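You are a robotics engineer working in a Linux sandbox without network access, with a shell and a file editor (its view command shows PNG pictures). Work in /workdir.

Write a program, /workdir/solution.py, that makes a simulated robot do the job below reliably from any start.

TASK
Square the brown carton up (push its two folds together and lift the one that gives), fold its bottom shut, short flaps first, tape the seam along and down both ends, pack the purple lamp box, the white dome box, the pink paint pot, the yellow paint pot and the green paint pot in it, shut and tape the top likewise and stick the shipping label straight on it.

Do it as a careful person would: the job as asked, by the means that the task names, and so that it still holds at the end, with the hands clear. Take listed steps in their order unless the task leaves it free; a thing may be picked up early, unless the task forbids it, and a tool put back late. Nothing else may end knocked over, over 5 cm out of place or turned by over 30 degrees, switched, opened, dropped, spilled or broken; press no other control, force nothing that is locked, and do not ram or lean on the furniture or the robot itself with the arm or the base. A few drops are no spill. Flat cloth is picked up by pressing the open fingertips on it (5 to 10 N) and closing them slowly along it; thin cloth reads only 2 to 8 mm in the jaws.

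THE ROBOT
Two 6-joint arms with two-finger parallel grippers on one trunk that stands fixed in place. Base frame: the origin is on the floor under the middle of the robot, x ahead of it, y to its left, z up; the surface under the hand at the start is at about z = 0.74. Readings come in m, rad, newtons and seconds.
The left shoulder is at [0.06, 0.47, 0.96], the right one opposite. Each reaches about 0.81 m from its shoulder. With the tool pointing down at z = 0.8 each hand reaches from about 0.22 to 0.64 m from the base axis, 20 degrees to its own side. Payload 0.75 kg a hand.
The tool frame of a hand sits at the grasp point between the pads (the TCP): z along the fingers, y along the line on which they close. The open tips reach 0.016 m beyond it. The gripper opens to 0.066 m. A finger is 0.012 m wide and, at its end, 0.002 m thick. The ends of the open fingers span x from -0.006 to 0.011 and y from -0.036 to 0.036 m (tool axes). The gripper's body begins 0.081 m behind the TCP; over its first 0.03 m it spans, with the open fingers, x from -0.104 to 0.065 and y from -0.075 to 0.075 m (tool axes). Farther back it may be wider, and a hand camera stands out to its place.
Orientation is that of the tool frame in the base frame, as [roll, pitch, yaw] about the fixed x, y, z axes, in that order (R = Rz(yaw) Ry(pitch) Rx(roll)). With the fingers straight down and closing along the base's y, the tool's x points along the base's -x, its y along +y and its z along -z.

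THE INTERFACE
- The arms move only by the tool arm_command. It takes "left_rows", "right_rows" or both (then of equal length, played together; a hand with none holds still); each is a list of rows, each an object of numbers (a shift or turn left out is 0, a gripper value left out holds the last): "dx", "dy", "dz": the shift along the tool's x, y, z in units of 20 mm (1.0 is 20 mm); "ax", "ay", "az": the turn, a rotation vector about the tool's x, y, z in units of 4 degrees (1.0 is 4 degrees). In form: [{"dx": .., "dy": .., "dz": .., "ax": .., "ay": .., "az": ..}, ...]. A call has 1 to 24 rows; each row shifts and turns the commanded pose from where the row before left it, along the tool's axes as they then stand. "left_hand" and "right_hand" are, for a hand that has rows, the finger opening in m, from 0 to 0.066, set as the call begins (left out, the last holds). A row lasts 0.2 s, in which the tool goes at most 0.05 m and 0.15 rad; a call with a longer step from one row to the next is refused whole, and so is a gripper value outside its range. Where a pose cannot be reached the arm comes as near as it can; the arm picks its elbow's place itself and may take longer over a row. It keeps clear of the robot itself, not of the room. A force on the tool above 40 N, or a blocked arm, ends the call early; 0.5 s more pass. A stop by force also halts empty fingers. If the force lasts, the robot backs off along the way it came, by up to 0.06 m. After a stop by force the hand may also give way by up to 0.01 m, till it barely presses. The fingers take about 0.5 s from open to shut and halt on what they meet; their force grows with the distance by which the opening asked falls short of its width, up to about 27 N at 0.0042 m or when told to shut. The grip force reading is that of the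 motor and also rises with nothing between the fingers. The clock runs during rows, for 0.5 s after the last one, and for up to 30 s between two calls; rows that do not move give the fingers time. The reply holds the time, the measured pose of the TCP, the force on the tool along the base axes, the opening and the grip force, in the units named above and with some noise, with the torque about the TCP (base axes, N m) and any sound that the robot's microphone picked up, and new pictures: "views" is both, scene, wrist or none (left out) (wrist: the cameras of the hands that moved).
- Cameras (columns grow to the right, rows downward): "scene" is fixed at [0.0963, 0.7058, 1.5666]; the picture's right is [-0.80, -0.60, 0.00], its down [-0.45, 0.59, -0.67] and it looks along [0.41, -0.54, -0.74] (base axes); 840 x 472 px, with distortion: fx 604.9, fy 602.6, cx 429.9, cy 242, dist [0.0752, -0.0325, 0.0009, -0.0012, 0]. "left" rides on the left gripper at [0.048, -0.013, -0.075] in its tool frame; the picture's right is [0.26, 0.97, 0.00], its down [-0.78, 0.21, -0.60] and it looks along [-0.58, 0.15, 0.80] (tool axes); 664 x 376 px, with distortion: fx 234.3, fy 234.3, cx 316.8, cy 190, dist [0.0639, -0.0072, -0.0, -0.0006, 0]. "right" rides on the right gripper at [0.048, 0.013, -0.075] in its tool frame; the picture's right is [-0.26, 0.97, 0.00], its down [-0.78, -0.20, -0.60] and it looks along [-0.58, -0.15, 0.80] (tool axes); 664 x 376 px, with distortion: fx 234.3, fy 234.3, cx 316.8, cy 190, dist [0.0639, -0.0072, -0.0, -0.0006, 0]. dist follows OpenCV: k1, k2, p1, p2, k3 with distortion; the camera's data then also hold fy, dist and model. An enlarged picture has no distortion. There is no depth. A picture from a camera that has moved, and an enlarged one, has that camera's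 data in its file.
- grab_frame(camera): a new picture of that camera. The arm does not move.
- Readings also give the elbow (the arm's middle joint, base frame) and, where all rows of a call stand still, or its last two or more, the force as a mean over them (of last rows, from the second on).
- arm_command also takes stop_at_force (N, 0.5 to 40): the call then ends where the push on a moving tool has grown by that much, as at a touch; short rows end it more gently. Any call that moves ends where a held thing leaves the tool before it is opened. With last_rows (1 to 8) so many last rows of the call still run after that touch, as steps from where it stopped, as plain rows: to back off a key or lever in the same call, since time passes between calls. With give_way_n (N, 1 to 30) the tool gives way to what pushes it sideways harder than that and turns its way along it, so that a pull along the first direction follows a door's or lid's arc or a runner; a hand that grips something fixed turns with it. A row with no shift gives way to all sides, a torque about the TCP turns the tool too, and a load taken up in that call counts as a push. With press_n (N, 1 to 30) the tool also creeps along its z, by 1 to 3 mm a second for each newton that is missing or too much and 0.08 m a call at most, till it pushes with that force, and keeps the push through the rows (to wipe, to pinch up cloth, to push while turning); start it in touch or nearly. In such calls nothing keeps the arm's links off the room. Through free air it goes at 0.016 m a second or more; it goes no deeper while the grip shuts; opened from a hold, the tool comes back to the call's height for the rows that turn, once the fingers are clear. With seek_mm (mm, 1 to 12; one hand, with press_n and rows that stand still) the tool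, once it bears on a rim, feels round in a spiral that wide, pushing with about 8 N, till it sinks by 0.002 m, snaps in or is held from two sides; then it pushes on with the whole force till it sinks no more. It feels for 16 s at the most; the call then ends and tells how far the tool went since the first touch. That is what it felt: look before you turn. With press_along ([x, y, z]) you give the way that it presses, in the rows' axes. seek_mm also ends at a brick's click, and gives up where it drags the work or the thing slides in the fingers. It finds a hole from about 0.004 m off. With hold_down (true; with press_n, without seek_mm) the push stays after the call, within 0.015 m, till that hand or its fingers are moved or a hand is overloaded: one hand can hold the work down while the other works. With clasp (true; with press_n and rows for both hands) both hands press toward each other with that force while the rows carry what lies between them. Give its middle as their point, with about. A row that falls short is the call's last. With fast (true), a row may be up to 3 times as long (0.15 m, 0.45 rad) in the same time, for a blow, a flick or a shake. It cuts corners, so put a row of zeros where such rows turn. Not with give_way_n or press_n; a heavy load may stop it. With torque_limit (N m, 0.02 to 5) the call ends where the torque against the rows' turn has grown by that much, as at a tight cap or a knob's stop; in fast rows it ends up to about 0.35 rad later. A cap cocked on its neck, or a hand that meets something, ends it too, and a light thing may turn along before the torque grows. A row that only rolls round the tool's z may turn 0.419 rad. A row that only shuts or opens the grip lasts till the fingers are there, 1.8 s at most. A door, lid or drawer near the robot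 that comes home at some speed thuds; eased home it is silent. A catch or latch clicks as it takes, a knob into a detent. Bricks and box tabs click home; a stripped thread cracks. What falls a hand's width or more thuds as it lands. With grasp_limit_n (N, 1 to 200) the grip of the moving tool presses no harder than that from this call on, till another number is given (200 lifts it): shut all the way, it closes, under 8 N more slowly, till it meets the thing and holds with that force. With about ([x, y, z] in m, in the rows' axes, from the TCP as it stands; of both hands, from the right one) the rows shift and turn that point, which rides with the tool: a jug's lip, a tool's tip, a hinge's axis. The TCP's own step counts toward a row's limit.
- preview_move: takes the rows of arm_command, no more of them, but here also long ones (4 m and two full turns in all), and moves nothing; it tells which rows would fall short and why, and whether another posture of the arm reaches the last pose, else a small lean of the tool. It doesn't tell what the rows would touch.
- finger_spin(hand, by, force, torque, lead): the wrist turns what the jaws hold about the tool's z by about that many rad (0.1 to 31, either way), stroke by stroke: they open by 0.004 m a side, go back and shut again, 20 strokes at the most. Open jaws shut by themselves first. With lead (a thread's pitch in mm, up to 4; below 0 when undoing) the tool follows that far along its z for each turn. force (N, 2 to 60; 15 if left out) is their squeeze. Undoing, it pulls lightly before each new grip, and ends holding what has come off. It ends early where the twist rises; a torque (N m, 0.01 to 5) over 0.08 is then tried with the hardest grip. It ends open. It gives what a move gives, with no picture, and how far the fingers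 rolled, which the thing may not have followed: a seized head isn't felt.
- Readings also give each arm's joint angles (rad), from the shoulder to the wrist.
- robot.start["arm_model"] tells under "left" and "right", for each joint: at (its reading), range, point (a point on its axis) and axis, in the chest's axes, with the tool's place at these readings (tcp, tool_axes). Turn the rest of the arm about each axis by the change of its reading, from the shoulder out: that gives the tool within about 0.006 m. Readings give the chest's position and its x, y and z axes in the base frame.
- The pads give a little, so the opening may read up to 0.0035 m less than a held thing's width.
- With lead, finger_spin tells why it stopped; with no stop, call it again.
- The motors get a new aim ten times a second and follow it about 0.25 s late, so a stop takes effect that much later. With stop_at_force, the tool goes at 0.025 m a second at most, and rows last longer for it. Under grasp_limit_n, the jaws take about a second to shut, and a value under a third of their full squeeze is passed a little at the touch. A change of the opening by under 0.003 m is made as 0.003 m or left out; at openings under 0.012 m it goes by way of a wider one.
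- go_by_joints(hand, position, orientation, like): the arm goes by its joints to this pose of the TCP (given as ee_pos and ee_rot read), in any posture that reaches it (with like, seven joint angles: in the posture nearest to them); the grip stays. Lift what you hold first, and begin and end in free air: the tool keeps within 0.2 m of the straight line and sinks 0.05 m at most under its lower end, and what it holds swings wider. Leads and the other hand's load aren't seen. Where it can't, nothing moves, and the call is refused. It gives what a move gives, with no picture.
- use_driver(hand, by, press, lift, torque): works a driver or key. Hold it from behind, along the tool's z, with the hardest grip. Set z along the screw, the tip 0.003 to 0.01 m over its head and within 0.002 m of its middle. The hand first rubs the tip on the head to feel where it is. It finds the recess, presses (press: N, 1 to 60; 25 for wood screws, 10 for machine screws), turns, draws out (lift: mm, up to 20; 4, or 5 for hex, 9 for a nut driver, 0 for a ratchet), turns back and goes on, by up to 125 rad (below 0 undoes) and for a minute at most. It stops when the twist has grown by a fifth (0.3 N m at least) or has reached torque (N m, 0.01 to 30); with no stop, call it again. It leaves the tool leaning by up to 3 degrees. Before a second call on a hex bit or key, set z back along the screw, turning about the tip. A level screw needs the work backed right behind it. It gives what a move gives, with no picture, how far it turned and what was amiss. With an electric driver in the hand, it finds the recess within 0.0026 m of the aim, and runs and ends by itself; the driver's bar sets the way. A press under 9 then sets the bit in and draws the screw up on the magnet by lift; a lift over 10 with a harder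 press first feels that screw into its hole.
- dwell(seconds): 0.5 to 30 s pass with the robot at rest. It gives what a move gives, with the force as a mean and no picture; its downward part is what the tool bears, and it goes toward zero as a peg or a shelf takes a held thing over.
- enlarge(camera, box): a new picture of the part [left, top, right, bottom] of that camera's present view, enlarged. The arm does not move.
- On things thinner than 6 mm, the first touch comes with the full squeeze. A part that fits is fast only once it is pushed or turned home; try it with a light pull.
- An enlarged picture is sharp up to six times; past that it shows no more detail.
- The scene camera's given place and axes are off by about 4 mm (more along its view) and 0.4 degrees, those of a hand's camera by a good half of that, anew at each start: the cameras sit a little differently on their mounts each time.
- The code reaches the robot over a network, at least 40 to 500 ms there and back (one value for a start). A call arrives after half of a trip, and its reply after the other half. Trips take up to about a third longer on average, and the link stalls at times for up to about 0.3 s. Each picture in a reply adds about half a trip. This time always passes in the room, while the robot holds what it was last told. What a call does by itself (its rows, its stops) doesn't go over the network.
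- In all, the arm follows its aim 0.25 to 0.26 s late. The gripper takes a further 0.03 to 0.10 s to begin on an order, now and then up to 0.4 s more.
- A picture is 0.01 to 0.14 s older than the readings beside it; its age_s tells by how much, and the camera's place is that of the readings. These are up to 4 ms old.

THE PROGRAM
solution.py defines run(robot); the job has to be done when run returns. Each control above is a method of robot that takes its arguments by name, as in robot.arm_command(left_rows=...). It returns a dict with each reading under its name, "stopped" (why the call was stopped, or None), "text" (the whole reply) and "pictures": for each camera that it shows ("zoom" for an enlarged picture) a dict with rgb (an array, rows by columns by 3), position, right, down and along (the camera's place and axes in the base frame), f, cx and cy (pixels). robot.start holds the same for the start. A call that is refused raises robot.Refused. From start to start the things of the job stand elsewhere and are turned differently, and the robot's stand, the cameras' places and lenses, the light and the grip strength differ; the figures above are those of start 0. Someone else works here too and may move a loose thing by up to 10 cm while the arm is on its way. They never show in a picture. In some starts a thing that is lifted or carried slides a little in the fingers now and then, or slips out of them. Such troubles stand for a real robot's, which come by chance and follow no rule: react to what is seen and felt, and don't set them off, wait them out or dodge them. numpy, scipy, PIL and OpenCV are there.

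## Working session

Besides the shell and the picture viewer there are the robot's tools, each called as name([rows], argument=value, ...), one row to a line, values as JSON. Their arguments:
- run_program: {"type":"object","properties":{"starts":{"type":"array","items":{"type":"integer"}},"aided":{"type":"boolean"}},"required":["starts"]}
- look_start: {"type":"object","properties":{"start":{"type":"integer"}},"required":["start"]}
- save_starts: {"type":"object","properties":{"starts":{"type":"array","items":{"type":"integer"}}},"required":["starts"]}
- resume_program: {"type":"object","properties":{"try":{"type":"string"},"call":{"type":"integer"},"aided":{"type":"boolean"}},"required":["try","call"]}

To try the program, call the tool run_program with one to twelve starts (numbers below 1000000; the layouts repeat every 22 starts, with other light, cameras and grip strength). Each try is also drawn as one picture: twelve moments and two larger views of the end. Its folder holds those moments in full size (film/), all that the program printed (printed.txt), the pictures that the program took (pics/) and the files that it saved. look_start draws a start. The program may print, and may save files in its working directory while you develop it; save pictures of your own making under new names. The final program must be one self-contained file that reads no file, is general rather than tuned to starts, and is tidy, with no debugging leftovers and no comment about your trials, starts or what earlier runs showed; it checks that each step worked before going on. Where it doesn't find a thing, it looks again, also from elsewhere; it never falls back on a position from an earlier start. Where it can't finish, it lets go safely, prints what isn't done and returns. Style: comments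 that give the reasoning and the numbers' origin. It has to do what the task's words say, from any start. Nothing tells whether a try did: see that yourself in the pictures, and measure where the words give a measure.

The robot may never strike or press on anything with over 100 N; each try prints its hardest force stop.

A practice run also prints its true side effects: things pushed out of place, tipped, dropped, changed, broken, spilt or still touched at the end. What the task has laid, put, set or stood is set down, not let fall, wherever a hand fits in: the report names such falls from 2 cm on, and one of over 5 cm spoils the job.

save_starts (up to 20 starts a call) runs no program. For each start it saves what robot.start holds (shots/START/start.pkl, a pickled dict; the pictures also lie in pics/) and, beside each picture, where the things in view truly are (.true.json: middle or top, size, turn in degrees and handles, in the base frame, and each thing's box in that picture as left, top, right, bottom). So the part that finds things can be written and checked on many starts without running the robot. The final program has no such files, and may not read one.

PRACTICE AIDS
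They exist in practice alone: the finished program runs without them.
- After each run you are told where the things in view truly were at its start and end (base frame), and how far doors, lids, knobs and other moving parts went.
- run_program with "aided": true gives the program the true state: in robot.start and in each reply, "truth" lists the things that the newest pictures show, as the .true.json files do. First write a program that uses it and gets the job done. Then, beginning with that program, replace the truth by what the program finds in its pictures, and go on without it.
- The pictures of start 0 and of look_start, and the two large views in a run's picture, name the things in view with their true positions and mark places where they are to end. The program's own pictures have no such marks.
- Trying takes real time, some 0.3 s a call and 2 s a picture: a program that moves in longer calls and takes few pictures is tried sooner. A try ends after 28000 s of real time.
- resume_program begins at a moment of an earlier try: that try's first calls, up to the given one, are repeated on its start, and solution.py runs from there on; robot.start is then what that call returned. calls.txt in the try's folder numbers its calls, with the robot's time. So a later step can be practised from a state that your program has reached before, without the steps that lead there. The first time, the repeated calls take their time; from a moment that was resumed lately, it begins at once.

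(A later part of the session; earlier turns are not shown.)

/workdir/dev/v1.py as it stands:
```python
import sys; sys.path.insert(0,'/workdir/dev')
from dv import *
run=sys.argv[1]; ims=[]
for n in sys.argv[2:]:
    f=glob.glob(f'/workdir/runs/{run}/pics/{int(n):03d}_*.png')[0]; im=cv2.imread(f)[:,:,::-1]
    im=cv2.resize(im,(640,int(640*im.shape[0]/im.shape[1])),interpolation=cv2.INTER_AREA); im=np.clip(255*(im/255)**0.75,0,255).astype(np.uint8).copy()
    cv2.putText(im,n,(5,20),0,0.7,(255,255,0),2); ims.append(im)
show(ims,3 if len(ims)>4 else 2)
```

run_program(starts=[105,117,118,119,120,121,122,123,124,125,126,127])

```text
start 105: the program ran to its end; ended at 1498 s after 575 calls; force stops 0; side effects: none; picture: runs/106_start105/film.png
truly, at the start (base frame, m): brown carton middle [0.439, 0.075, 0.742], turned -111.0 degrees; purple lamp box middle [0.327, -0.261, 0.756], turned -95.0 degrees; brown carton inside top [0.397, 0.09, 0.828], turned -111.0 degrees; white dome box middle [0.372, -0.456, 0.76], turned 96.0 degrees; pink paint pot middle [0.448, 0.557, 0.76], turned -124.0 degrees; yellow paint pot middle [0.342, 0.406, 0.76], turned -32.0 degrees; green paint pot middle [0.36, 0.492, 0.76], turned 174.0 degrees; shipping label middle [0.597, 0.321, 0.815], turned -71.0 degrees; brown carton back bottom flap middle [0.291, -0.051, 0.752], turned to 0.0 degrees (shut 90.0, open 0.0); brown carton back wall middle [0.379, -0.084, 0.752], turned to 178.0 degrees (shut 90.0, open 0.0); brown carton front bottom flap middle [0.351, 0.108, 0.742], turned to 0.0 degrees (shut 90.0, open 0.0); brown carton left bottom flap middle [0.367, 0.139, 0.749], turned to 0.0 degrees (shut 90.0, open 0.0); brown carton left wall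 middle [0.452, 0.108, 0.749], turned to 2.0 degrees (shut 90.0, open 0.0); label feeder middle [0.621, 0.329, 0.777], turned -71.0 degrees; brown carton back top flap middle [0.467, -0.117, 0.752], turned to 0.0 degrees (shut 90.0, open 0.0); brown carton front top flap middle [0.527, 0.042, 0.742], turned to 0.0 degrees (shut 90.0, open 0.0)
truly, at the end (base frame, m): brown carton middle [0.454, 0.057, 0.792], turned -44.0 degrees; shipping label middle [0.36, -0.033, 0.845], turned -134.0 degrees; red tape gun middle [0.553, -0.317, 0.769], turned 9.0 degrees; brown carton right top flap middle [0.449, -0.058, 0.835], turned to 94.8 degrees (shut 90.0, open 0.0); brown carton back top flap middle [0.359, -0.033, 0.843], turned to 90.2 degrees (shut 90.0, open 0.0)
truly, parts that move: brown carton back bottom flap turns from 90 (shut) to 0 (open) degrees: 0 at the start, -2.4 to 90.4 on the way, 90 at the end; brown carton back wall turns from 90 (shut) to 0 (open) degrees: 178 at the start, 45 to 178 on the way, 88.3 at the end; brown carton front bottom flap turns from 90 (shut) to 0 (open) degrees: 0 at the start, -0.9 to 90.4 on the way, 90 at the end; brown carton left bottom flap turns from 90 (shut) to 0 (open) degrees: 0 at the start, 0 to 153.8 on the way, 89.7 at the end; brown carton left wall turns from 90 (shut) to 0 (open) degrees: 2 at the start, 2 to 135 on the way, 91.7 at the end; brown carton back top flap turns from 90 (shut) to 0 (open) degrees: 0 at the start, -73.4 to 90.4 on the way, 90.2 at the end; brown carton front top flap turns from 90 (shut) to 0 (open) degrees: 0 at the start, -75.3 to 90.4 on the way, 90.3 at the end; brown carton left top flap turns from 90 (shut) to 0 (open) degrees: 0 at the start, 0 to 155.8 on the way,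 95.1 at the end
Trouble: the lamp was moved.
The carton is packed, taped and labelled.

start 117: the program ran to its end; ended at 1480 s after 573 calls; force stops 0; side effects: none; picture: runs/106_start117/film.png
truly, at the start (base frame, m): brown carton middle [0.461, 0.158, 0.742], turned -97.0 degrees; purple lamp box middle [0.368, -0.209, 0.756], turned -107.0 degrees; white dome box middle [0.335, -0.335, 0.76], turned 59.0 degrees; pink paint pot middle [0.381, 0.58, 0.76], turned -53.0 degrees; yellow paint pot middle [0.391, 0.397, 0.76], turned -41.0 degrees; green paint pot middle [0.442, 0.497, 0.76], turned -16.0 degrees; shipping label middle [0.56, 0.453, 0.815], turned -62.0 degrees; brown carton back bottom flap middle [0.346, 0.002, 0.752], turned to 0.0 degrees (shut 90.0, open 0.0); brown carton back wall middle [0.439, -0.011, 0.752], turned to 178.0 degrees (shut 90.0, open 0.0); brown carton front bottom flap middle [0.368, 0.17, 0.742], turned to 0.0 degrees (shut 90.0, open 0.0); brown carton left bottom flap middle [0.377, 0.204, 0.749], turned to 0.0 degrees (shut 90.0, open 0.0); label feeder middle [0.583, 0.465, 0.777], turned -62.0 degrees; brown carton back top flap middle [0.532, -0.023, 0.752], turned to 0.0 degrees (shut 90.0, open 0.0); brown carton left wall middle [0.466, 0.193, 0.749], turned to 2.0 degrees (shut 90.0, open 0.0); brown carton front top flap middle [0.554, 0.146, 0.742], turned to 0.0 degrees (shut 90.0, open 0.0); brown carton left top flap middle [0.555, 0.181, 0.749], turned to 0.0 degrees (shut 90.0, open 0.0)
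truly, at the end (base frame, m): brown carton middle [0.446, 0.06, 0.792], turned -41.0 degrees; shipping label middle [0.357, -0.039, 0.845], turned -130.0 degrees; brown carton right top flap middle [0.449, -0.057, 0.835], turned to 95.5 degrees (shut 90.0, open 0.0); brown carton back top flap middle [0.36, -0.039, 0.843], turned to 90.3 degrees (shut 90.0, open 0.0); brown carton back wall middle [0.332, -0.071, 0.792], turned to 89.9 degrees (shut 90.0, open 0.0); brown carton right wall middle [0.481, -0.085, 0.792], turned to 90.1 degrees (shut 90.0, open 0.0)
truly, parts that move: brown carton back bottom flap turns from 90 (shut) to 0 (open) degrees: 0 at the start, -2.4 to 90.5 on the way, 90 at the end; brown carton back wall turns from 90 (shut) to 0 (open) degrees: 178 at the start, 45 to 178 on the way, 89.9 at the end; brown carton front bottom flap turns from 90 (shut) to 0 (open) degrees: 0 at the start, -0.1 to 90.5 on the way, 90 at the end; brown carton left bottom flap turns from 90 (shut) to 0 (open) degrees: 0 at the start, 0 to 154.4 on the way, 89.7 at the end; brown carton back top flap turns from 90 (shut) to 0 (open) degrees: 0 at the start, -70.7 to 90.6 on the way, 90.3 at the end; brown carton left wall turns from 90 (shut) to 0 (open) degrees: 2 at the start, 2 to 94 on the way, 90.1 at the end; brown carton front top flap turns from 90 (shut) to 0 (open) degrees: 0 at the start, -73.2 to 90.6 on the way, 90.4 at the end; brown carton left top flap turns from 90 (shut) to 0 (open) degrees: 0 at the start, 0 to 156.4 on the way, 95.5 at the end
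The carton is packed, taped and labelled.

start 118: the program ran to its end; ended at 1239 s after 525 calls; force stops 0; side effects: none; picture: runs/106_start118/film.png
truly, at the start (base frame, m): brown carton middle [0.397, 0.065, 0.742], turned -82.0 degrees; purple lamp box middle [0.324, -0.292, 0.756], turned 105.0 degrees; brown carton inside top [0.353, 0.059, 0.828], turned -82.0 degrees; white dome box middle [0.456, -0.517, 0.76], turned -38.0 degrees; pink paint pot middle [0.429, 0.338, 0.76], turned -90.0 degrees; yellow paint pot middle [0.479, 0.42, 0.76], turned -90.0 degrees; green paint pot middle [0.34, 0.269, 0.76], turned 149.0 degrees; shipping label middle [0.545, 0.238, 0.815], turned -84.0 degrees; brown carton back bottom flap middle [0.327, -0.116, 0.752], turned to 0.0 degrees (shut 90.0, open 0.0); brown carton back wall middle [0.42, -0.104, 0.752], turned to 178.0 degrees (shut 90.0, open 0.0); label feeder middle [0.571, 0.241, 0.777], turned -84.0 degrees; brown carton front bottom flap middle [0.304, 0.052, 0.742], turned to 0.0 degrees (shut 90.0, open 0.0); brown carton back top flap middle [0.513, -0.091, 0.752], turned to 0.0 degrees (shut 90.0, open 0.0); brown carton left bottom flap middle [0.303, 0.087, 0.749], turned to 0.0 degrees (shut 90.0, open 0.0); brown carton left wall middle [0.392, 0.099, 0.749], turned to 2.0 degrees (shut 90.0, open 0.0); brown carton left top flap middle [0.481, 0.111, 0.749], turned to 0.0 degrees (shut 90.0, open 0.0)
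truly, at the end (base frame, m): brown carton middle [0.45, 0.061, 0.792], turned -43.0 degrees; purple lamp box middle [0.433, -0.003, 0.762], turned 48.0 degrees; brown carton inside top [0.391, -0.002, 0.748], turned -43.0 degrees; white dome box middle [0.417, 0.054, 0.766], turned -42.0 degrees; pink paint pot middle [0.364, -0.062, 0.765], turned 134.0 degrees; yellow paint pot middle [0.385, 0.015, 0.765], turned -48.0 degrees; green paint pot middle [0.348, -0.014, 0.766], turned -2.0 degrees; shipping label middle [0.545, 0.238, 0.815], turned -84.0 degrees; brown carton back top flap middle [0.358, -0.043, 0.869], turned to 53.5 degrees (shut 90.0, open 0.0); brown carton right top flap middle [0.449, -0.059, 0.834], turned to 97.1 degrees (shut 90.0, open 0.0)
truly, parts that move: brown carton back bottom flap turns from 90 (shut) to 0 (open) degrees: 0 at the start, -2.4 to 90.4 on the way, 90 at the end; brown carton back wall turns from 90 (shut) to 0 (open) degrees: 178 at the start, 45 to 178 on the way, 91.6 at the end; brown carton front bottom flap turns from 90 (shut) to 0 (open) degrees: 0 at the start, 0 to 90.4 on the way, 90 at the end; brown carton back top flap turns from 90 (shut) to 0 (open) degrees: 0 at the start, -71.5 to 90.5 on the way, 53.5 at the end; brown carton left bottom flap turns from 90 (shut) to 0 (open) degrees: 0 at the start, 0 to 153.3 on the way, 89.7 at the end; brown carton left wall turns from 90 (shut) to 0 (open) degrees: 2 at the start, 2 to 135 on the way, 88.4 at the end; brown carton left top flap turns from 90 (shut) to 0 (open) degrees: 0 at the start, 0 to 156.4 on the way, 93.1 at the end; brown carton front top flap turns from 90 (shut) to 0 (open) degrees: 0 at the start, -75 to 90.4 on the way, 53.4 at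 the end
Trouble: a move was stopped (stopped in row 19 (right hand): the held thing left the tool; the commanded pose is now the measured one).
Trouble: the right hand finds no room.
Trouble: the right hand finds no room.
Trouble: the right hand finds no room.
Trouble: the right hand finds no room.
Trouble: the right hand finds no room.
Trouble: the right hand finds no room.
Trouble: the right hand finds no room.
Trouble: the right hand finds no room.
Trouble: the right hand finds no room.
Trouble: the right hand finds no room.
Stopped, as the step failed each time. Not done: tape the top, stick the label on.

start 119: the program ran to its end; ended at 1655 s after 617 calls; force stops 0; side effects: none; picture: runs/106_start119/film.png
truly, at the start (base frame, m): brown carton middle [0.471, -0.027, 0.742], turned -85.0 degrees; purple lamp box middle [0.344, -0.387, 0.756], turned -90.0 degrees; brown carton inside top [0.426, -0.03, 0.828], turned -85.0 degrees; white dome box middle [0.392, -0.649, 0.76], turned -106.0 degrees; pink paint pot middle [0.347, 0.178, 0.76], turned 170.0 degrees; yellow paint pot middle [0.308, 0.322, 0.76], turned -103.0 degrees; green paint pot middle [0.52, 0.418, 0.76], turned -148.0 degrees; shipping label middle [0.5, 0.211, 0.815], turned -119.0 degrees; brown carton back bottom flap middle [0.391, -0.204, 0.752], turned to 0.0 degrees (shut 90.0, open 0.0); brown carton front bottom flap middle [0.377, -0.034, 0.742], turned to 0.0 degrees (shut 90.0, open 0.0); brown carton left bottom flap middle [0.378, 0.001, 0.749], turned to 0.0 degrees (shut 90.0, open 0.0); brown carton back wall middle [0.485, -0.196, 0.752], turned to 178.0 degrees (shut 90.0, open 0.0); brown carton left wall middle [0.468, 0.009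, 0.749], turned to 2.0 degrees (shut 90.0, open 0.0); label feeder middle [0.523, 0.199, 0.777], turned -119.0 degrees; brown carton back top flap middle [0.578, -0.188, 0.752], turned to 0.0 degrees (shut 90.0, open 0.0); brown carton front top flap middle [0.564, -0.019, 0.742], turned to 0.0 degrees (shut 90.0, open 0.0)
truly, at the end (base frame, m): brown carton middle [0.448, 0.057, 0.792], turned -44.0 degrees; shipping label middle [0.413, 0.022, 0.845], turned -134.0 degrees; red tape gun middle [0.547, -0.47, 0.769], turned 25.0 degrees; brown carton right top flap middle [0.446, -0.062, 0.835], turned to 95.4 degrees (shut 90.0, open 0.0); brown carton back top flap middle [0.36, -0.04, 0.843], turned to 90.0 degrees (shut 90.0, open 0.0); brown carton right wall middle [0.477, -0.091, 0.792], turned to 88.8 degrees (shut 90.0, open 0.0)
truly, parts that move: brown carton back bottom flap turns from 90 (shut) to 0 (open) degrees: 0 at the start, -2.5 to 90.4 on the way, 90 at the end; brown carton front bottom flap turns from 90 (shut) to 0 (open) degrees: 0 at the start, 0 to 90.5 on the way, 90 at the end; brown carton left bottom flap turns from 90 (shut) to 0 (open) degrees: 0 at the start, 0 to 153.5 on the way, 89.7 at the end; brown carton back wall turns from 90 (shut) to 0 (open) degrees: 178 at the start, 45 to 178 on the way, 91.2 at the end; brown carton left wall turns from 90 (shut) to 0 (open) degrees: 2 at the start, 2 to 135 on the way, 88.8 at the end; brown carton back top flap turns from 90 (shut) to 0 (open) degrees: 0 at the start, -70.5 to 90.5 on the way, 90 at the end; brown carton front top flap turns from 90 (shut) to 0 (open) degrees: 0 at the start, -74.2 to 90.5 on the way, 90.5 at the end; brown carton left top flap turns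 from 90 (shut) to 0 (open) degrees: 0 at the start, 0 to 156.7 on the way, 95.6 at the end
The carton is packed, taped and labelled.

start 120: the program ran to its end; ended at 1544 s after 629 calls; force stops 0; side effects: none; picture: runs/106_start120/film.png
truly, at the start (base frame, m): brown carton middle [0.48, 0.035, 0.742], turned -90.0 degrees; purple lamp box middle [0.365, -0.36, 0.756], turned -86.0 degrees; brown carton inside top [0.435, 0.035, 0.828], turned -90.0 degrees; white dome box middle [0.378, -0.571, 0.76], turned 178.0 degrees; pink paint pot middle [0.357, 0.311, 0.76], turned 0.0 degrees; yellow paint pot middle [0.469, 0.304, 0.76], turned 65.0 degrees; green paint pot middle [0.479, 0.437, 0.76], turned 76.0 degrees; shipping label middle [0.555, 0.29, 0.815], turned -90.0 degrees; brown carton left bottom flap middle [0.39, 0.07, 0.749], turned to 0.0 degrees (shut 90.0, open 0.0); label feeder middle [0.581, 0.29, 0.777], turned -90.0 degrees; brown carton left wall middle [0.48, 0.07, 0.749], turned to 2.0 degrees (shut 90.0, open 0.0); brown carton front bottom flap middle [0.386, 0.035, 0.742], turned to 0.0 degrees (shut 90.0, open 0.0); brown carton left top flap middle [0.57, 0.07, 0.749], turned to 0.0 degrees (shut 90.0, open 0.0); brown carton back bottom flap middle [0.386, -0.135, 0.752], turned to 0.0 degrees (shut 90.0, open 0.0); brown carton right bottom flap middle [0.39, -0.17, 0.745], turned to -0.0 degrees (shut 90.0, open 0.0); brown carton front top flap middle [0.574, 0.035, 0.742], turned to 0.0 degrees (shut 90.0, open 0.0)
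truly, at the end (base frame, m): brown carton middle [0.501, 0.069, 0.792], turned -43.0 degrees; shipping label middle [0.41, -0.015, 0.845], turned -133.0 degrees; label feeder middle [0.581, 0.29, 0.777], turned -90.0 degrees; brown carton left top flap middle [0.382, 0.06, 0.836], turned to 93.5 degrees (shut 90.0, open 0.0); brown carton left wall middle [0.351, 0.09, 0.792], turned to 91.4 degrees (shut 90.0, open 0.0)
truly, parts that move: brown carton left bottom flap turns from 90 (shut) to 0 (open) degrees: 0 at the start, 0 to 154.5 on the way, 89.7 at the end; brown carton left wall turns from 90 (shut) to 0 (open) degrees: 2 at the start, 2 to 135 on the way, 91.4 at the end; brown carton front bottom flap turns from 90 (shut) to 0 (open) degrees: 0 at the start, -0.2 to 90.4 on the way, 90 at the end; brown carton left top flap turns from 90 (shut) to 0 (open) degrees: 0 at the start, 0 to 153.4 on the way, 93.5 at the end; brown carton back bottom flap turns from 90 (shut) to 0 (open) degrees: 0 at the start, -2.4 to 90.4 on the way, 90 at the end; brown carton right bottom flap turns from 90 (shut) to 0 (open) degrees: -0 at the start, -0 to 152.2 on the way, 89.7 at the end; brown carton front top flap turns from 90 (shut) to 0 (open) degrees: 0 at the start, -73.2 to 90.5 on the way, 90.2 at the end; brown carton back wall turns from 90 (shut) to 0 (open) degrees: 178 at the start, 45 to 178 on the way, 88.6 at the end
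Trouble: neither hand can move the green.
The carton is packed, taped and labelled.

start 121: the program ran to its end; ended at 1395 s after 565 calls; force stops 0; side effects: none; picture: runs/106_start121/film.png
truly, at the start (base frame, m): brown carton middle [0.48, 0.085, 0.742], turned -90.0 degrees; purple lamp box middle [0.445, -0.481, 0.756], turned 147.0 degrees; white dome box middle [0.313, -0.424, 0.76], turned 169.0 degrees; pink paint pot middle [0.404, 0.252, 0.76], turned 4.0 degrees; yellow paint pot middle [0.43, 0.347, 0.76], turned -136.0 degrees; green paint pot middle [0.457, 0.494, 0.76], turned -67.0 degrees; shipping label middle [0.555, 0.34, 0.815], turned -90.0 degrees; brown carton back bottom flap middle [0.386, -0.085, 0.752], turned to 0.0 degrees (shut 90.0, open 0.0); label feeder middle [0.581, 0.34, 0.777], turned -90.0 degrees; brown carton right bottom flap middle [0.39, -0.12, 0.745], turned to -0.0 degrees (shut 90.0, open 0.0); brown carton back wall middle [0.48, -0.085, 0.752], turned to 178.0 degrees (shut 90.0, open 0.0); brown carton right wall middle [0.48, -0.12, 0.745], turned to 2.0 degrees (shut 90.0, open 0.0); brown carton left bottom flap middle [0.39, 0.12, 0.749], turned to 0.0 degrees (shut 90.0, open 0.0); brown carton left wall middle [0.48, 0.12, 0.749], turned to 2.0 degrees (shut 90.0, open 0.0); brown carton front bottom flap middle [0.386, 0.085, 0.742], turned to 0.0 degrees (shut 90.0, open 0.0); brown carton left top flap middle [0.57, 0.12, 0.749], turned to 0.0 degrees (shut 90.0, open 0.0)
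truly, at the end (base frame, m): brown carton middle [0.447, 0.06, 0.792], turned -42.0 degrees; shipping label middle [0.358, -0.034, 0.845], turned -132.0 degrees; label feeder middle [0.581, 0.34, 0.777], turned -90.0 degrees; brown carton left top flap middle [0.33, 0.048, 0.835], turned to 95.3 degrees (shut 90.0, open 0.0)
truly, parts that move: brown carton back bottom flap turns from 90 (shut) to 0 (open) degrees: 0 at the start, -2.4 to 90.5 on the way, 90 at the end; brown carton right bottom flap turns from 90 (shut) to 0 (open) degrees: -0 at the start, -0 to 152.1 on the way, 89.7 at the end; brown carton back wall turns from 90 (shut) to 0 (open) degrees: 178 at the start, 45 to 178 on the way, 89.9 at the end; brown carton right wall turns from 90 (shut) to 0 (open) degrees: 2 at the start, 2 to 135 on the way, 90.1 at the end; brown carton left bottom flap turns from 90 (shut) to 0 (open) degrees: 0 at the start, 0 to 153.2 on the way, 89.7 at the end; brown carton left wall turns from 90 (shut) to 0 (open) degrees: 2 at the start, 2 to 135 on the way, 90.1 at the end; brown carton front bottom flap turns from 90 (shut) to 0 (open) degrees: 0 at the start, 0 to 90.5 on the way, 90 at the end; brown carton left top flap turns from 90 (shut) to 0 (open) degrees: 0 at the start, 0 to 156.3 on the way, 95.3 at the end
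The carton is packed, taped and labelled.

start 122: the program ran to its end; ended at 1519 s after 651 calls; force stops 0; side effects: none; picture: runs/106_start122/film.png
truly, at the start (base frame, m): brown carton middle [0.405, -0.042, 0.742], turned -70.0 degrees; purple lamp box middle [0.317, -0.389, 0.756], turned -79.0 degrees; brown carton inside top [0.363, -0.057, 0.828], turned -70.0 degrees; white dome box middle [0.32, -0.551, 0.76], turned 140.0 degrees; pink paint pot middle [0.36, 0.164, 0.76], turned -6.0 degrees; yellow paint pot middle [0.49, 0.251, 0.76], turned -144.0 degrees; green paint pot middle [0.397, 0.368, 0.76], turned 7.0 degrees; shipping label middle [0.609, 0.191, 0.815], turned -82.0 degrees; brown carton back bottom flap middle [0.376, -0.234, 0.752], turned to 0.0 degrees (shut 90.0, open 0.0); brown carton front bottom flap middle [0.317, -0.074, 0.742], turned to 0.0 degrees (shut 90.0, open 0.0); brown carton left bottom flap middle [0.309, -0.04, 0.749], turned to 0.0 degrees (shut 90.0, open 0.0); brown carton back wall middle [0.464, -0.201, 0.752], turned to 178.0 degrees (shut 90.0, open 0.0); brown carton left wall middle [0.393, -0.009, 0.749], turned to 2.0 degrees (shut 90.0, open 0.0); brown carton left top flap middle [0.477, 0.022, 0.749], turned to 0.0 degrees (shut 90.0, open 0.0); brown carton back top flap middle [0.552, -0.169, 0.752], turned to 0.0 degrees (shut 90.0, open 0.0); brown carton front top flap middle [0.493, -0.01, 0.742], turned to 0.0 degrees (shut 90.0, open 0.0)
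truly, at the end (base frame, m): brown carton middle [0.449, 0.06, 0.792], turned -45.0 degrees; shipping label middle [0.359, -0.033, 0.845], turned -135.0 degrees; red tape gun middle [0.592, -0.447, 0.769], turned 14.0 degrees; brown carton left wall middle [0.303, 0.083, 0.792], turned to 88.0 degrees (shut 90.0, open 0.0); brown carton right top flap middle [0.445, -0.06, 0.835], turned to 95.4 degrees (shut 90.0, open 0.0); brown carton left top flap middle [0.335, 0.054, 0.835], turned to 96.0 degrees (shut 90.0, open 0.0); brown carton back top flap middle [0.361, -0.036, 0.843], turned to 90.2 degrees (shut 90.0, open 0.0); brown carton right wall middle [0.476, -0.089, 0.792], turned to 88.0 degrees (shut 90.0, open 0.0)
truly, parts that move: brown carton back bottom flap turns from 90 (shut) to 0 (open) degrees: 0 at the start, -2.4 to 90.4 on the way, 90 at the end; brown carton front bottom flap turns from 90 (shut) to 0 (open) degrees: 0 at the start, 0 to 90.4 on the way, 90 at the end; brown carton left bottom flap turns from 90 (shut) to 0 (open) degrees: 0 at the start, 0 to 153.5 on the way, 89.7 at the end; brown carton back wall turns from 90 (shut) to 0 (open) degrees: 178 at the start, 45 to 178 on the way, 92 at the end; brown carton left wall turns from 90 (shut) to 0 (open) degrees: 2 at the start, 2 to 135 on the way, 88 at the end; brown carton left top flap turns from 90 (shut) to 0 (open) degrees: 0 at the start, 0 to 157.6 on the way, 96 at the end; brown carton back top flap turns from 90 (shut) to 0 (open) degrees: 0 at the start, -72.1 to 90.4 on the way, 90.2 at the end; brown carton front top flap turns from 90 (shut) to 0 (open) degrees: 0 at the start, -72.6 to 90.4 on the way, 90.3 at the end
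Trouble: the tape does not take.
The carton is packed, taped and labelled.

start 123: the program ran to its end; ended at 1601 s after 578 calls; force stops 0; side effects: none; picture: runs/106_start123/film.png
truly, at the start (base frame, m): brown carton middle [0.43, 0.085, 0.742], turned -90.0 degrees; purple lamp box middle [0.315, -0.31, 0.756], turned -86.0 degrees; brown carton inside top [0.385, 0.085, 0.828], turned -90.0 degrees; white dome box middle [0.277, -0.445, 0.76], turned 58.0 degrees; pink paint pot middle [0.288, 0.419, 0.76], turned -83.0 degrees; yellow paint pot middle [0.449, 0.47, 0.76], turned 35.0 degrees; green paint pot middle [0.413, 0.392, 0.76], turned -105.0 degrees; shipping label middle [0.505, 0.34, 0.815], turned -90.0 degrees; label feeder middle [0.531, 0.34, 0.777], turned -90.0 degrees; brown carton back bottom flap middle [0.336, -0.085, 0.752], turned to 0.0 degrees (shut 90.0, open 0.0); brown carton back wall middle [0.43, -0.085, 0.752], turned to 178.0 degrees (shut 90.0, open 0.0); brown carton left wall middle [0.43, 0.12, 0.749], turned to 2.0 degrees (shut 90.0, open 0.0); brown carton front bottom flap middle [0.336, 0.085, 0.742], turned to 0.0 degrees (shut 90.0, open 0.0); brown carton left bottom flap middle [0.34, 0.12, 0.749], turned to 0.0 degrees (shut 90.0, open 0.0); brown carton left top flap middle [0.52, 0.12, 0.749], turned to 0.0 degrees (shut 90.0, open 0.0); brown carton back top flap middle [0.524, -0.085, 0.752], turned to 0.0 degrees (shut 90.0, open 0.0)
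truly, at the end (base frame, m): brown carton middle [0.461, 0.065, 0.792], turned -45.0 degrees; shipping label middle [0.367, -0.023, 0.845], turned -135.0 degrees; red tape gun middle [0.509, -0.338, 0.769], turned 10.0 degrees; brown carton right top flap middle [0.455, -0.053, 0.836], turned to 94.3 degrees (shut 90.0, open 0.0)
truly, parts that move: brown carton back bottom flap turns from 90 (shut) to 0 (open) degrees: 0 at the start, -2.4 to 90.5 on the way, 90 at the end; brown carton back wall turns from 90 (shut) to 0 (open) degrees: 178 at the start, 45 to 178 on the way, 90.3 at the end; brown carton left wall turns from 90 (shut) to 0 (open) degrees: 2 at the start, 2 to 135 on the way, 89.7 at the end; brown carton front bottom flap turns from 90 (shut) to 0 (open) degrees: 0 at the start, 0 to 90.5 on the way, 90 at the end; brown carton left bottom flap turns from 90 (shut) to 0 (open) degrees: 0 at the start, 0 to 153.4 on the way, 89.7 at the end; brown carton left top flap turns from 90 (shut) to 0 (open) degrees: 0 at the start, 0 to 156.6 on the way, 95.5 at the end; brown carton back top flap turns from 90 (shut) to 0 (open) degrees: 0 at the start, -72.3 to 90.6 on the way, 90.3 at the end; brown carton front top flap turns from 90 (shut) to 0 (open) degrees: 0 at the start, -74.9 to 90.6 on the way, 90.5 at the end
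The carton is packed, taped and labelled.

start 124: the program ran to its end; ended at 1553 s after 623 calls; force stops 0; side effects: none; picture: runs/106_start124/film.png
truly, at the start (base frame, m): brown carton middle [0.461, -0.016, 0.742], turned -74.0 degrees; purple lamp box middle [0.373, -0.372, 0.756], turned 80.0 degrees; brown carton inside top [0.418, -0.029, 0.828], turned -74.0 degrees; white dome box middle [0.411, -0.52, 0.76], turned -127.0 degrees; pink paint pot middle [0.545, 0.371, 0.76], turned 33.0 degrees; yellow paint pot middle [0.477, 0.191, 0.76], turned -132.0 degrees; green paint pot middle [0.487, 0.466, 0.76], turned 47.0 degrees; shipping label middle [0.595, 0.208, 0.815], turned -90.0 degrees; brown carton front bottom flap middle [0.371, -0.042, 0.742], turned to 0.0 degrees (shut 90.0, open 0.0); brown carton left bottom flap middle [0.365, -0.008, 0.749], turned to 0.0 degrees (shut 90.0, open 0.0); brown carton back bottom flap middle [0.419, -0.206, 0.752], turned to 0.0 degrees (shut 90.0, open 0.0); brown carton left wall middle [0.452, 0.018, 0.749], turned to 2.0 degrees (shut 90.0, open 0.0); brown carton back wall middle [0.509, -0.179, 0.752], turned to 178.0 degrees (shut 90.0, open 0.0); brown carton left top flap middle [0.538, 0.043, 0.749], turned to 0.0 degrees (shut 90.0, open 0.0); brown carton front top flap middle [0.551, 0.01, 0.742], turned to 0.0 degrees (shut 90.0, open 0.0); brown carton back top flap middle [0.599, -0.153, 0.752], turned to 0.0 degrees (shut 90.0, open 0.0)
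truly, at the end (base frame, m): brown carton middle [0.46, 0.051, 0.792], turned -43.0 degrees; shipping label middle [0.37, -0.045, 0.845], turned -134.0 degrees; red tape gun middle [0.632, -0.39, 0.769], turned 11.0 degrees; brown carton right top flap middle [0.461, -0.069, 0.835], turned to 95.8 degrees (shut 90.0, open 0.0); brown carton back top flap middle [0.376, -0.049, 0.843], turned to 90.2 degrees (shut 90.0, open 0.0); brown carton back wall middle [0.347, -0.08, 0.792], turned to 92.0 degrees (shut 90.0, open 0.0); brown carton right wall middle [0.493, -0.098, 0.792], turned to 88.0 degrees (shut 90.0, open 0.0)
truly, parts that move: brown carton front bottom flap turns from 90 (shut) to 0 (open) degrees: 0 at the start, 0 to 90.4 on the way, 90 at the end; brown carton left bottom flap turns from 90 (shut) to 0 (open) degrees: 0 at the start, 0 to 153.2 on the way, 89.7 at the end; brown carton back bottom flap turns from 90 (shut) to 0 (open) degrees: 0 at the start, -2.4 to 90.4 on the way, 90 at the end; brown carton left wall turns from 90 (shut) to 0 (open) degrees: 2 at the start, 2 to 94.3 on the way, 88 at the end; brown carton back wall turns from 90 (shut) to 0 (open) degrees: 178 at the start, 45 to 178 on the way, 92 at the end; brown carton left top flap turns from 90 (shut) to 0 (open) degrees: 0 at the start, 0 to 156.9 on the way, 95.7 at the end; brown carton front top flap turns from 90 (shut) to 0 (open) degrees: 0 at the start, -73.2 to 90.4 on the way, 90.3 at the end; brown carton back top flap turns from 90 (shut) to 0 (open) degrees: 0 at the start, -71.9 to 90.4 on the way, 90.2 at the end
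Trouble: the lamp was moved.
The carton is packed, taped and labelled.

start 125: the program ran to its end; ended at 1581 s after 646 calls; force stops 0; side effects: none; picture: runs/106_start125/film.png
truly, at the start (base frame, m): brown carton middle [0.523, -0.007, 0.742], turned -90.0 degrees; purple lamp box middle [0.33, -0.253, 0.756], turned 129.0 degrees; brown carton inside top [0.479, -0.007, 0.828], turned -90.0 degrees; white dome box middle [0.437, -0.534, 0.76], turned 147.0 degrees; pink paint pot middle [0.336, 0.166, 0.76], turned 17.0 degrees; yellow paint pot middle [0.334, 0.072, 0.76], turned -81.0 degrees; green paint pot middle [0.543, 0.453, 0.76], turned -154.0 degrees; shipping label middle [0.434, 0.295, 0.815], turned -64.0 degrees; brown carton back bottom flap middle [0.431, -0.178, 0.752], turned to 0.0 degrees (shut 90.0, open 0.0); brown carton front bottom flap middle [0.429, -0.008, 0.742], turned to 0.0 degrees (shut 90.0, open 0.0); brown carton left bottom flap middle [0.433, 0.027, 0.749], turned to 0.0 degrees (shut 90.0, open 0.0); brown carton back wall middle [0.525, -0.177, 0.752], turned to 178.0 degrees (shut 90.0, open 0.0); brown carton left wall middle [0.523, 0.028, 0.749], turned to 2.0 degrees (shut 90.0, open 0.0); label feeder middle [0.457, 0.306, 0.777], turned -64.0 degrees; brown carton back top flap middle [0.618, -0.176, 0.752], turned to 0.0 degrees (shut 90.0, open 0.0); brown carton front top flap middle [0.617, -0.006, 0.742], turned to 0.0 degrees (shut 90.0, open 0.0)
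truly, at the end (base frame, m): brown carton middle [0.444, 0.058, 0.792], turned -44.0 degrees; white dome box middle [0.412, 0.051, 0.766], turned 137.0 degrees; shipping label middle [0.352, -0.035, 0.845], turned -134.0 degrees; red tape gun middle [0.631, -0.355, 0.769], turned -8.0 degrees; brown carton right top flap middle [0.442, -0.059, 0.835], turned to 95.6 degrees (shut 90.0, open 0.0); brown carton back top flap middle [0.355, -0.036, 0.843], turned to 90.4 degrees (shut 90.0, open 0.0); brown carton right wall middle [0.473, -0.089, 0.792], turned to 89.8 degrees (shut 90.0, open 0.0)
truly, parts that move: brown carton back bottom flap turns from 90 (shut) to 0 (open) degrees: 0 at the start, -2.4 to 90.5 on the way, 90 at the end; brown carton front bottom flap turns from 90 (shut) to 0 (open) degrees: 0 at the start, -1.4 to 90.5 on the way, 90 at the end; brown carton left bottom flap turns from 90 (shut) to 0 (open) degrees: 0 at the start, 0 to 153.2 on the way, 89.7 at the end; brown carton back wall turns from 90 (shut) to 0 (open) degrees: 178 at the start, 45 to 178 on the way, 90.2 at the end; brown carton left wall turns from 90 (shut) to 0 (open) degrees: 2 at the start, 2 to 135 on the way, 89.8 at the end; brown carton back top flap turns from 90 (shut) to 0 (open) degrees: 0 at the start, -71.8 to 90.6 on the way, 90.4 at the end; brown carton front top flap turns from 90 (shut) to 0 (open) degrees: 0 at the start, -72.5 to 90.6 on the way, 90.5 at the end; brown carton left top flap turns from 90 (shut) to 0 (open) degrees: 0 at the start, 0 to 156.7 on the way, 95.4 at the end
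The carton is packed, taped and labelled.

start 126: the program ran to its end; ended at 1626 s after 589 calls; force stops 0; side effects: none; picture: runs/106_start126/film.png
truly, at the start (base frame, m): brown carton middle [0.4, 0.094, 0.742], turned -82.0 degrees; purple lamp box middle [0.35, -0.272, 0.756], turned -84.0 degrees; brown carton inside top [0.356, 0.088, 0.828], turned -82.0 degrees; white dome box middle [0.366, -0.396, 0.76], turned 116.0 degrees; pink paint pot middle [0.57, 0.545, 0.76], turned -175.0 degrees; yellow paint pot middle [0.428, 0.547, 0.76], turned -60.0 degrees; green paint pot middle [0.374, 0.341, 0.76], turned -52.0 degrees; shipping label middle [0.553, 0.357, 0.815], turned -89.0 degrees; brown carton back bottom flap middle [0.331, -0.087, 0.752], turned to 0.0 degrees (shut 90.0, open 0.0); brown carton back wall middle [0.424, -0.074, 0.752], turned to 178.0 degrees (shut 90.0, open 0.0); brown carton right bottom flap middle [0.34, -0.122, 0.745], turned to -0.0 degrees (shut 90.0, open 0.0); brown carton right wall middle [0.429, -0.109, 0.745], turned to 2.0 degrees (shut 90.0, open 0.0); brown carton front bottom flap middle [0.307, 0.081, 0.742], turned to 0.0 degrees (shut 90.0, open 0.0); brown carton left bottom flap middle [0.306, 0.116, 0.749], turned to 0.0 degrees (shut 90.0, open 0.0); brown carton left wall middle [0.395, 0.129, 0.749], turned to 2.0 degrees (shut 90.0, open 0.0); brown carton back top flap middle [0.517, -0.061, 0.752], turned to 0.0 degrees (shut 90.0, open 0.0)
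truly, at the end (base frame, m): brown carton middle [0.451, 0.069, 0.792], turned -43.0 degrees; shipping label middle [0.362, -0.023, 0.845], turned -133.0 degrees; label feeder middle [0.579, 0.358, 0.777], turned -89.0 degrees; brown carton left top flap middle [0.337, 0.059, 0.835], turned to 95.9 degrees (shut 90.0, open 0.0); brown carton left wall middle [0.305, 0.087, 0.792], turned to 87.8 degrees (shut 90.0, open 0.0)
truly, parts that move: brown carton back bottom flap turns from 90 (shut) to 0 (open) degrees: 0 at the start, -2.4 to 90.3 on the way, 90 at the end; brown carton back wall turns from 90 (shut) to 0 (open) degrees: 178 at the start, 45 to 178 on the way, 92.2 at the end; brown carton right bottom flap turns from 90 (shut) to 0 (open) degrees: -0 at the start, -0 to 150.6 on the way, 89.7 at the end; brown carton right wall turns from 90 (shut) to 0 (open) degrees: 2 at the start, 2 to 135 on the way, 87.8 at the end; brown carton front bottom flap turns from 90 (shut) to 0 (open) degrees: 0 at the start, 0 to 90.4 on the way, 90 at the end; brown carton left bottom flap turns from 90 (shut) to 0 (open) degrees: 0 at the start, 0 to 153.6 on the way, 89.7 at the end; brown carton left wall turns from 90 (shut) to 0 (open) degrees: 2 at the start, 2 to 135 on the way, 87.8 at the end; brown carton back top flap turns from 90 (shut) to 0 (open) degrees: 0 at the start, -73.2 to 90.4 on the way, 90.1 at the end
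The carton is packed, taped and labelled.

start 127: the program ran to its end; ended at 1660 s after 610 calls; force stops 0; side effects: none; picture: runs/106_start127/film.png
truly, at the start (base frame, m): brown carton middle [0.439, 0.075, 0.742], turned -111.0 degrees; purple lamp box middle [0.327, -0.261, 0.756], turned -95.0 degrees; brown carton inside top [0.397, 0.09, 0.828], turned -111.0 degrees; white dome box middle [0.372, -0.456, 0.76], turned 96.0 degrees; pink paint pot middle [0.448, 0.557, 0.76], turned -124.0 degrees; yellow paint pot middle [0.342, 0.406, 0.76], turned -32.0 degrees; green paint pot middle [0.36, 0.492, 0.76], turned 174.0 degrees; shipping label middle [0.597, 0.321, 0.815], turned -71.0 degrees; brown carton back bottom flap middle [0.291, -0.051, 0.752], turned to 0.0 degrees (shut 90.0, open 0.0); brown carton right bottom flap middle [0.283, -0.085, 0.745], turned to -0.0 degrees (shut 90.0, open 0.0); brown carton back wall middle [0.379, -0.084, 0.752], turned to 178.0 degrees (shut 90.0, open 0.0); brown carton left bottom flap middle [0.367, 0.139, 0.749], turned to 0.0 degrees (shut 90.0, open 0.0); brown carton right wall middle [0.367, -0.117, 0.745], turned to 2.0 degrees (shut 90.0, open 0.0); brown carton front bottom flap middle [0.351, 0.108, 0.742], turned to 0.0 degrees (shut 90.0, open 0.0); label feeder middle [0.621, 0.329, 0.777], turned -71.0 degrees; brown carton left wall middle [0.452, 0.108, 0.749], turned to 2.0 degrees (shut 90.0, open 0.0)
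truly, at the end (base frame, m): brown carton middle [0.45, 0.055, 0.792], turned -43.0 degrees; shipping label middle [0.357, -0.039, 0.845], turned -133.0 degrees; label feeder middle [0.621, 0.329, 0.777], turned -71.0 degrees; brown carton left top flap middle [0.335, 0.044, 0.835], turned to 95.3 degrees (shut 90.0, open 0.0)
truly, parts that move: brown carton back bottom flap turns from 90 (shut) to 0 (open) degrees: 0 at the start, -2.4 to 90.4 on the way, 90 at the end; brown carton right bottom flap turns from 90 (shut) to 0 (open) degrees: -0 at the start, -0 to 152 on the way, 89.7 at the end; brown carton back wall turns from 90 (shut) to 0 (open) degrees: 178 at the start, 45 to 178 on the way, 90.9 at the end; brown carton left bottom flap turns from 90 (shut) to 0 (open) degrees: 0 at the start, 0 to 154.3 on the way, 89.7 at the end; brown carton right wall turns from 90 (shut) to 0 (open) degrees: 2 at the start, 2 to 135 on the way, 89.1 at the end; brown carton front bottom flap turns from 90 (shut) to 0 (open) degrees: 0 at the start, 0 to 90.5 on the way, 90 at the end; brown carton left wall turns from 90 (shut) to 0 (open) degrees: 2 at the start, 2 to 135 on the way, 89.1 at the end; brown carton back top flap turns from 90 (shut) to 0 (open) degrees: 0 at the start, -71.3 to 90.5 on the way, 90.2 at the end
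The carton is packed, taped and labelled.
```

View /workdir/runs/106_start118/film.png

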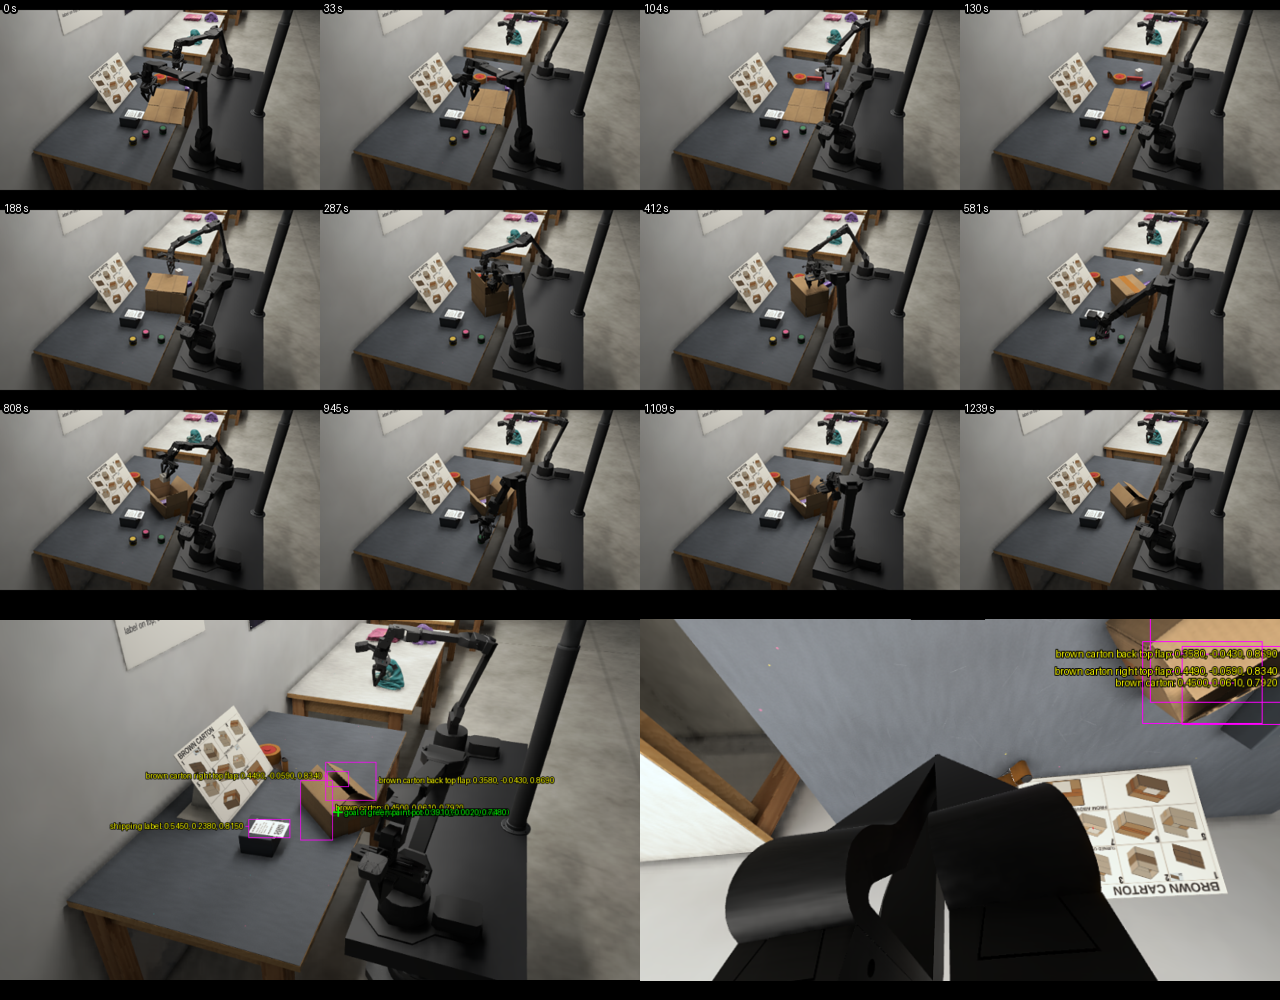

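```bash
cd /workdir; mkdir -p bak/0330 && cp -r src solution.py bak/0330/; ls runs/106_start118/pics | grep png | sed 's/.png//; s/_zoom/z/; s/_left/L/; s/_right/R/; s/_scene/S/' | tr '\n' ' '; echo; cat runs/106_start118/calls.txt | awk '{print $1,$2,substr($4,1,3)}' | sed -n '150,260p' | tr '\n' ';'
```

```text
000L 000R 000S 005S 006z 007z 008z 009L 011L 012L 013L 015L 016L 018L 019L 022R 024R 025R 026R 028R 029R 031R 032R 035z 037z 038z 041R 048R 064L 068L 083z 108z 109z 110z 111z 116z 128z 129z 130z 137z 151z 152z 153z 154z 155z 156z 162z 171z 172z 173z 177z 183R 185R 194R 231R 242z 243z 244z 245z 246z 247z 248z 249z 250z 251z 252z 253z 254z 255z 256z 257z 264z 291z 292z 293z 296z 306z 307z 308z 313z 322z 323z 324z 325z 326z 327z 329R 335R 350R 352z 353z 354z 356R 362R 375R 377z 378z 379z 381L 387L 403L 406z 407z 408z 410L 417L 429L 432z 433z 434z 438L 445L 460L 463z 464z 465z 468L 482z 483z 484z 487L 508z 509z 510z 513L 516z 517z 518z 524z 534z 535z 536z 537z 538z 539z 548z 557z 558z 559z 560z 561z 562z 563z 564z 565z 566z 568z 569z 570z 571z 572z 573z 574z 575z 576z 577z 578z 
150 408.0 arm;151 408.1 gra;152 410.6 arm;153 410.7 gra;154 412.0 arm;155 413.4 arm;156 414.8 arm;157 419.9 arm;158 421.9 arm;159 425.7 arm;160 429.8 arm;161 429.9 gra;162 432.7 arm;163 434.7 arm;164 437.8 arm;165 440.0 arm;166 444.0 arm;167 448.1 arm;168 452.3 arm;169 455.5 arm;170 459.8 arm;171 461.8 arm;172 470.1 arm;173 473.3 arm;174 474.7 arm;175 476.3 arm;176 478.1 arm;177 483.2 arm;178 486.8 arm;179 491.9 arm;180 497.1 arm;181 499.7 arm;182 502.1 arm;183 504.3 arm;184 506.4 arm;185 508.8 arm;186 511.4 arm;187 515.0 arm;188 517.8 arm;189 521.1 arm;190 523.7 arm;191 525.8 arm;192 529.0 arm;193 532.2 arm;194 532.3 gra;195 535.3 arm;196 539.7 arm;197 540.5 go_;198 541.3 go_;199 542.5 arm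;200 544.5 arm;201 546.8 arm;202 548.1 go_;203 551.5 arm;204 551.6 enl;205 552.2 enl;206 552.4 enl;207 554.9 enl;208 555.5 enl;209 555.7 enl;210 558.2 enl;211 558.8 enl;212 559.0 enl;213 561.3 enl;214 562.0 enl;215 562.1 enl;216 564.5 enl;217 565.4 enl;218 566.1 enl;219 566.2 enl;220 581.2 arm;221 582.6 go_;222 585.6 arm;223 590.0 arm;224 593.4 arm;225 593.5 enl;226 595.9 arm;227 597.9 arm;228 599.9 arm;229 601.3 arm;230 603.3 arm;231 606.8 arm;232 610.2 arm;233 613.5 arm;234 616.7 arm;235 618.1 arm;236 621.6 arm;237 624.8 arm;238 626.6 arm;239 628.5 arm;240 629.9 arm;241 631.7 arm;242 633.5 arm;243 637.0 arm;244 640.6 arm;245 642.0 go_;246 643.8 arm;247 646.8 arm;248 650.0 arm;249 653.3 arm;250 653.4 enl;251 657.4 enl;252 657.5 enl;253 663.3 arm;254 666.3 arm;255 666.4 enl;256 668.7 arm;257 670.5 arm;258 675.8 arm;259 677.2 arm;260 678.7 arm;
```

```bash
cd /workdir; python dev/v1.py 106_start118 38 183 185 194 231 244 256 257 578; sed -n '/^def strain/,/^def best_track/p' src/e_plan.py; grep -n "^ROOM" -A6 src/*.py
```

```text
def strain(arm, q):
    """A cost for postures near the joints' stops, near full stretch or with the wrist straight."""
    read = q - arm.offset
    room = np.min([(read - JOINT_MIN).min(-1), (JOINT_MAX - read).min(-1),
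                   0.5 * (read[..., 2] - 0.25), np.abs(read[..., 4]) + 0.05], axis=0)
    return np.where(room > 0.1, 3 * np.maximum(1 - room / 0.45, 0) ** 2, np.inf)


def crowding(gap, least=0.004, ample=0.022):
    """A cost for coming close to things."""
    return np.where(gap > least, 8 * np.maximum(1 - (gap - least) / (ample - least), 0) ** 2, np.inf)


def all_tracks(arm, poses, cost, price=0.0, near=None):
    """For each run of poses (by candidate and step) its joint track and its cost.

    cost(q, step) prices postures; a run costs its own price and that of its dearest step."""
    q = inverse(arm.hand, poses.p, poses.R)
    count, q = q.shape[1], q.reshape(-1, *q.shape[2:])
    total = strain(arm, q).max(1) + np.resize(price, len(q))
    total[np.abs(np.diff(q, axis=1)).max((1, 2), initial=0) > 0.9] = np.inf
    if near is not None:
        total += 0.1 * np.nan_to_num(np.linalg.norm(q[:, 0] - near, axis=1))
    crowded = np.zeros(len(q))
    for step in range(q.shape[1]):
        alive = np.nonzero(np.isfinite(total + crowded))[0]
        if len(alive):
            crowded[alive] = np.maximum(crowded[alive], cost(q[alive, step], step))
    # Each run was tried with the wrist bent either way.
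    better = np.argmin((total + crowded).reshape(2, count), 0) * count + np.arange(count)
    return q[better], (total + crowded)[better]


def best_track(arm, poses, cost, price=0.0, near=None):
src/e_plan.py:24:ROOM = [block((190, 1200), (-900, 900), (600, 740), name="table"),
src/e_plan.py-25-        block((-300, 195), (-700, 700), (600, 832), name="platform")]
src/e_plan.py-26-
src/e_plan.py-27-
src/e_plan.py-28-class Shape:
src/e_plan.py-29-    """Boxes through the moments of a motion: centres and axes by moment and box, and half sizes."""
src/e_plan.py-30-
```

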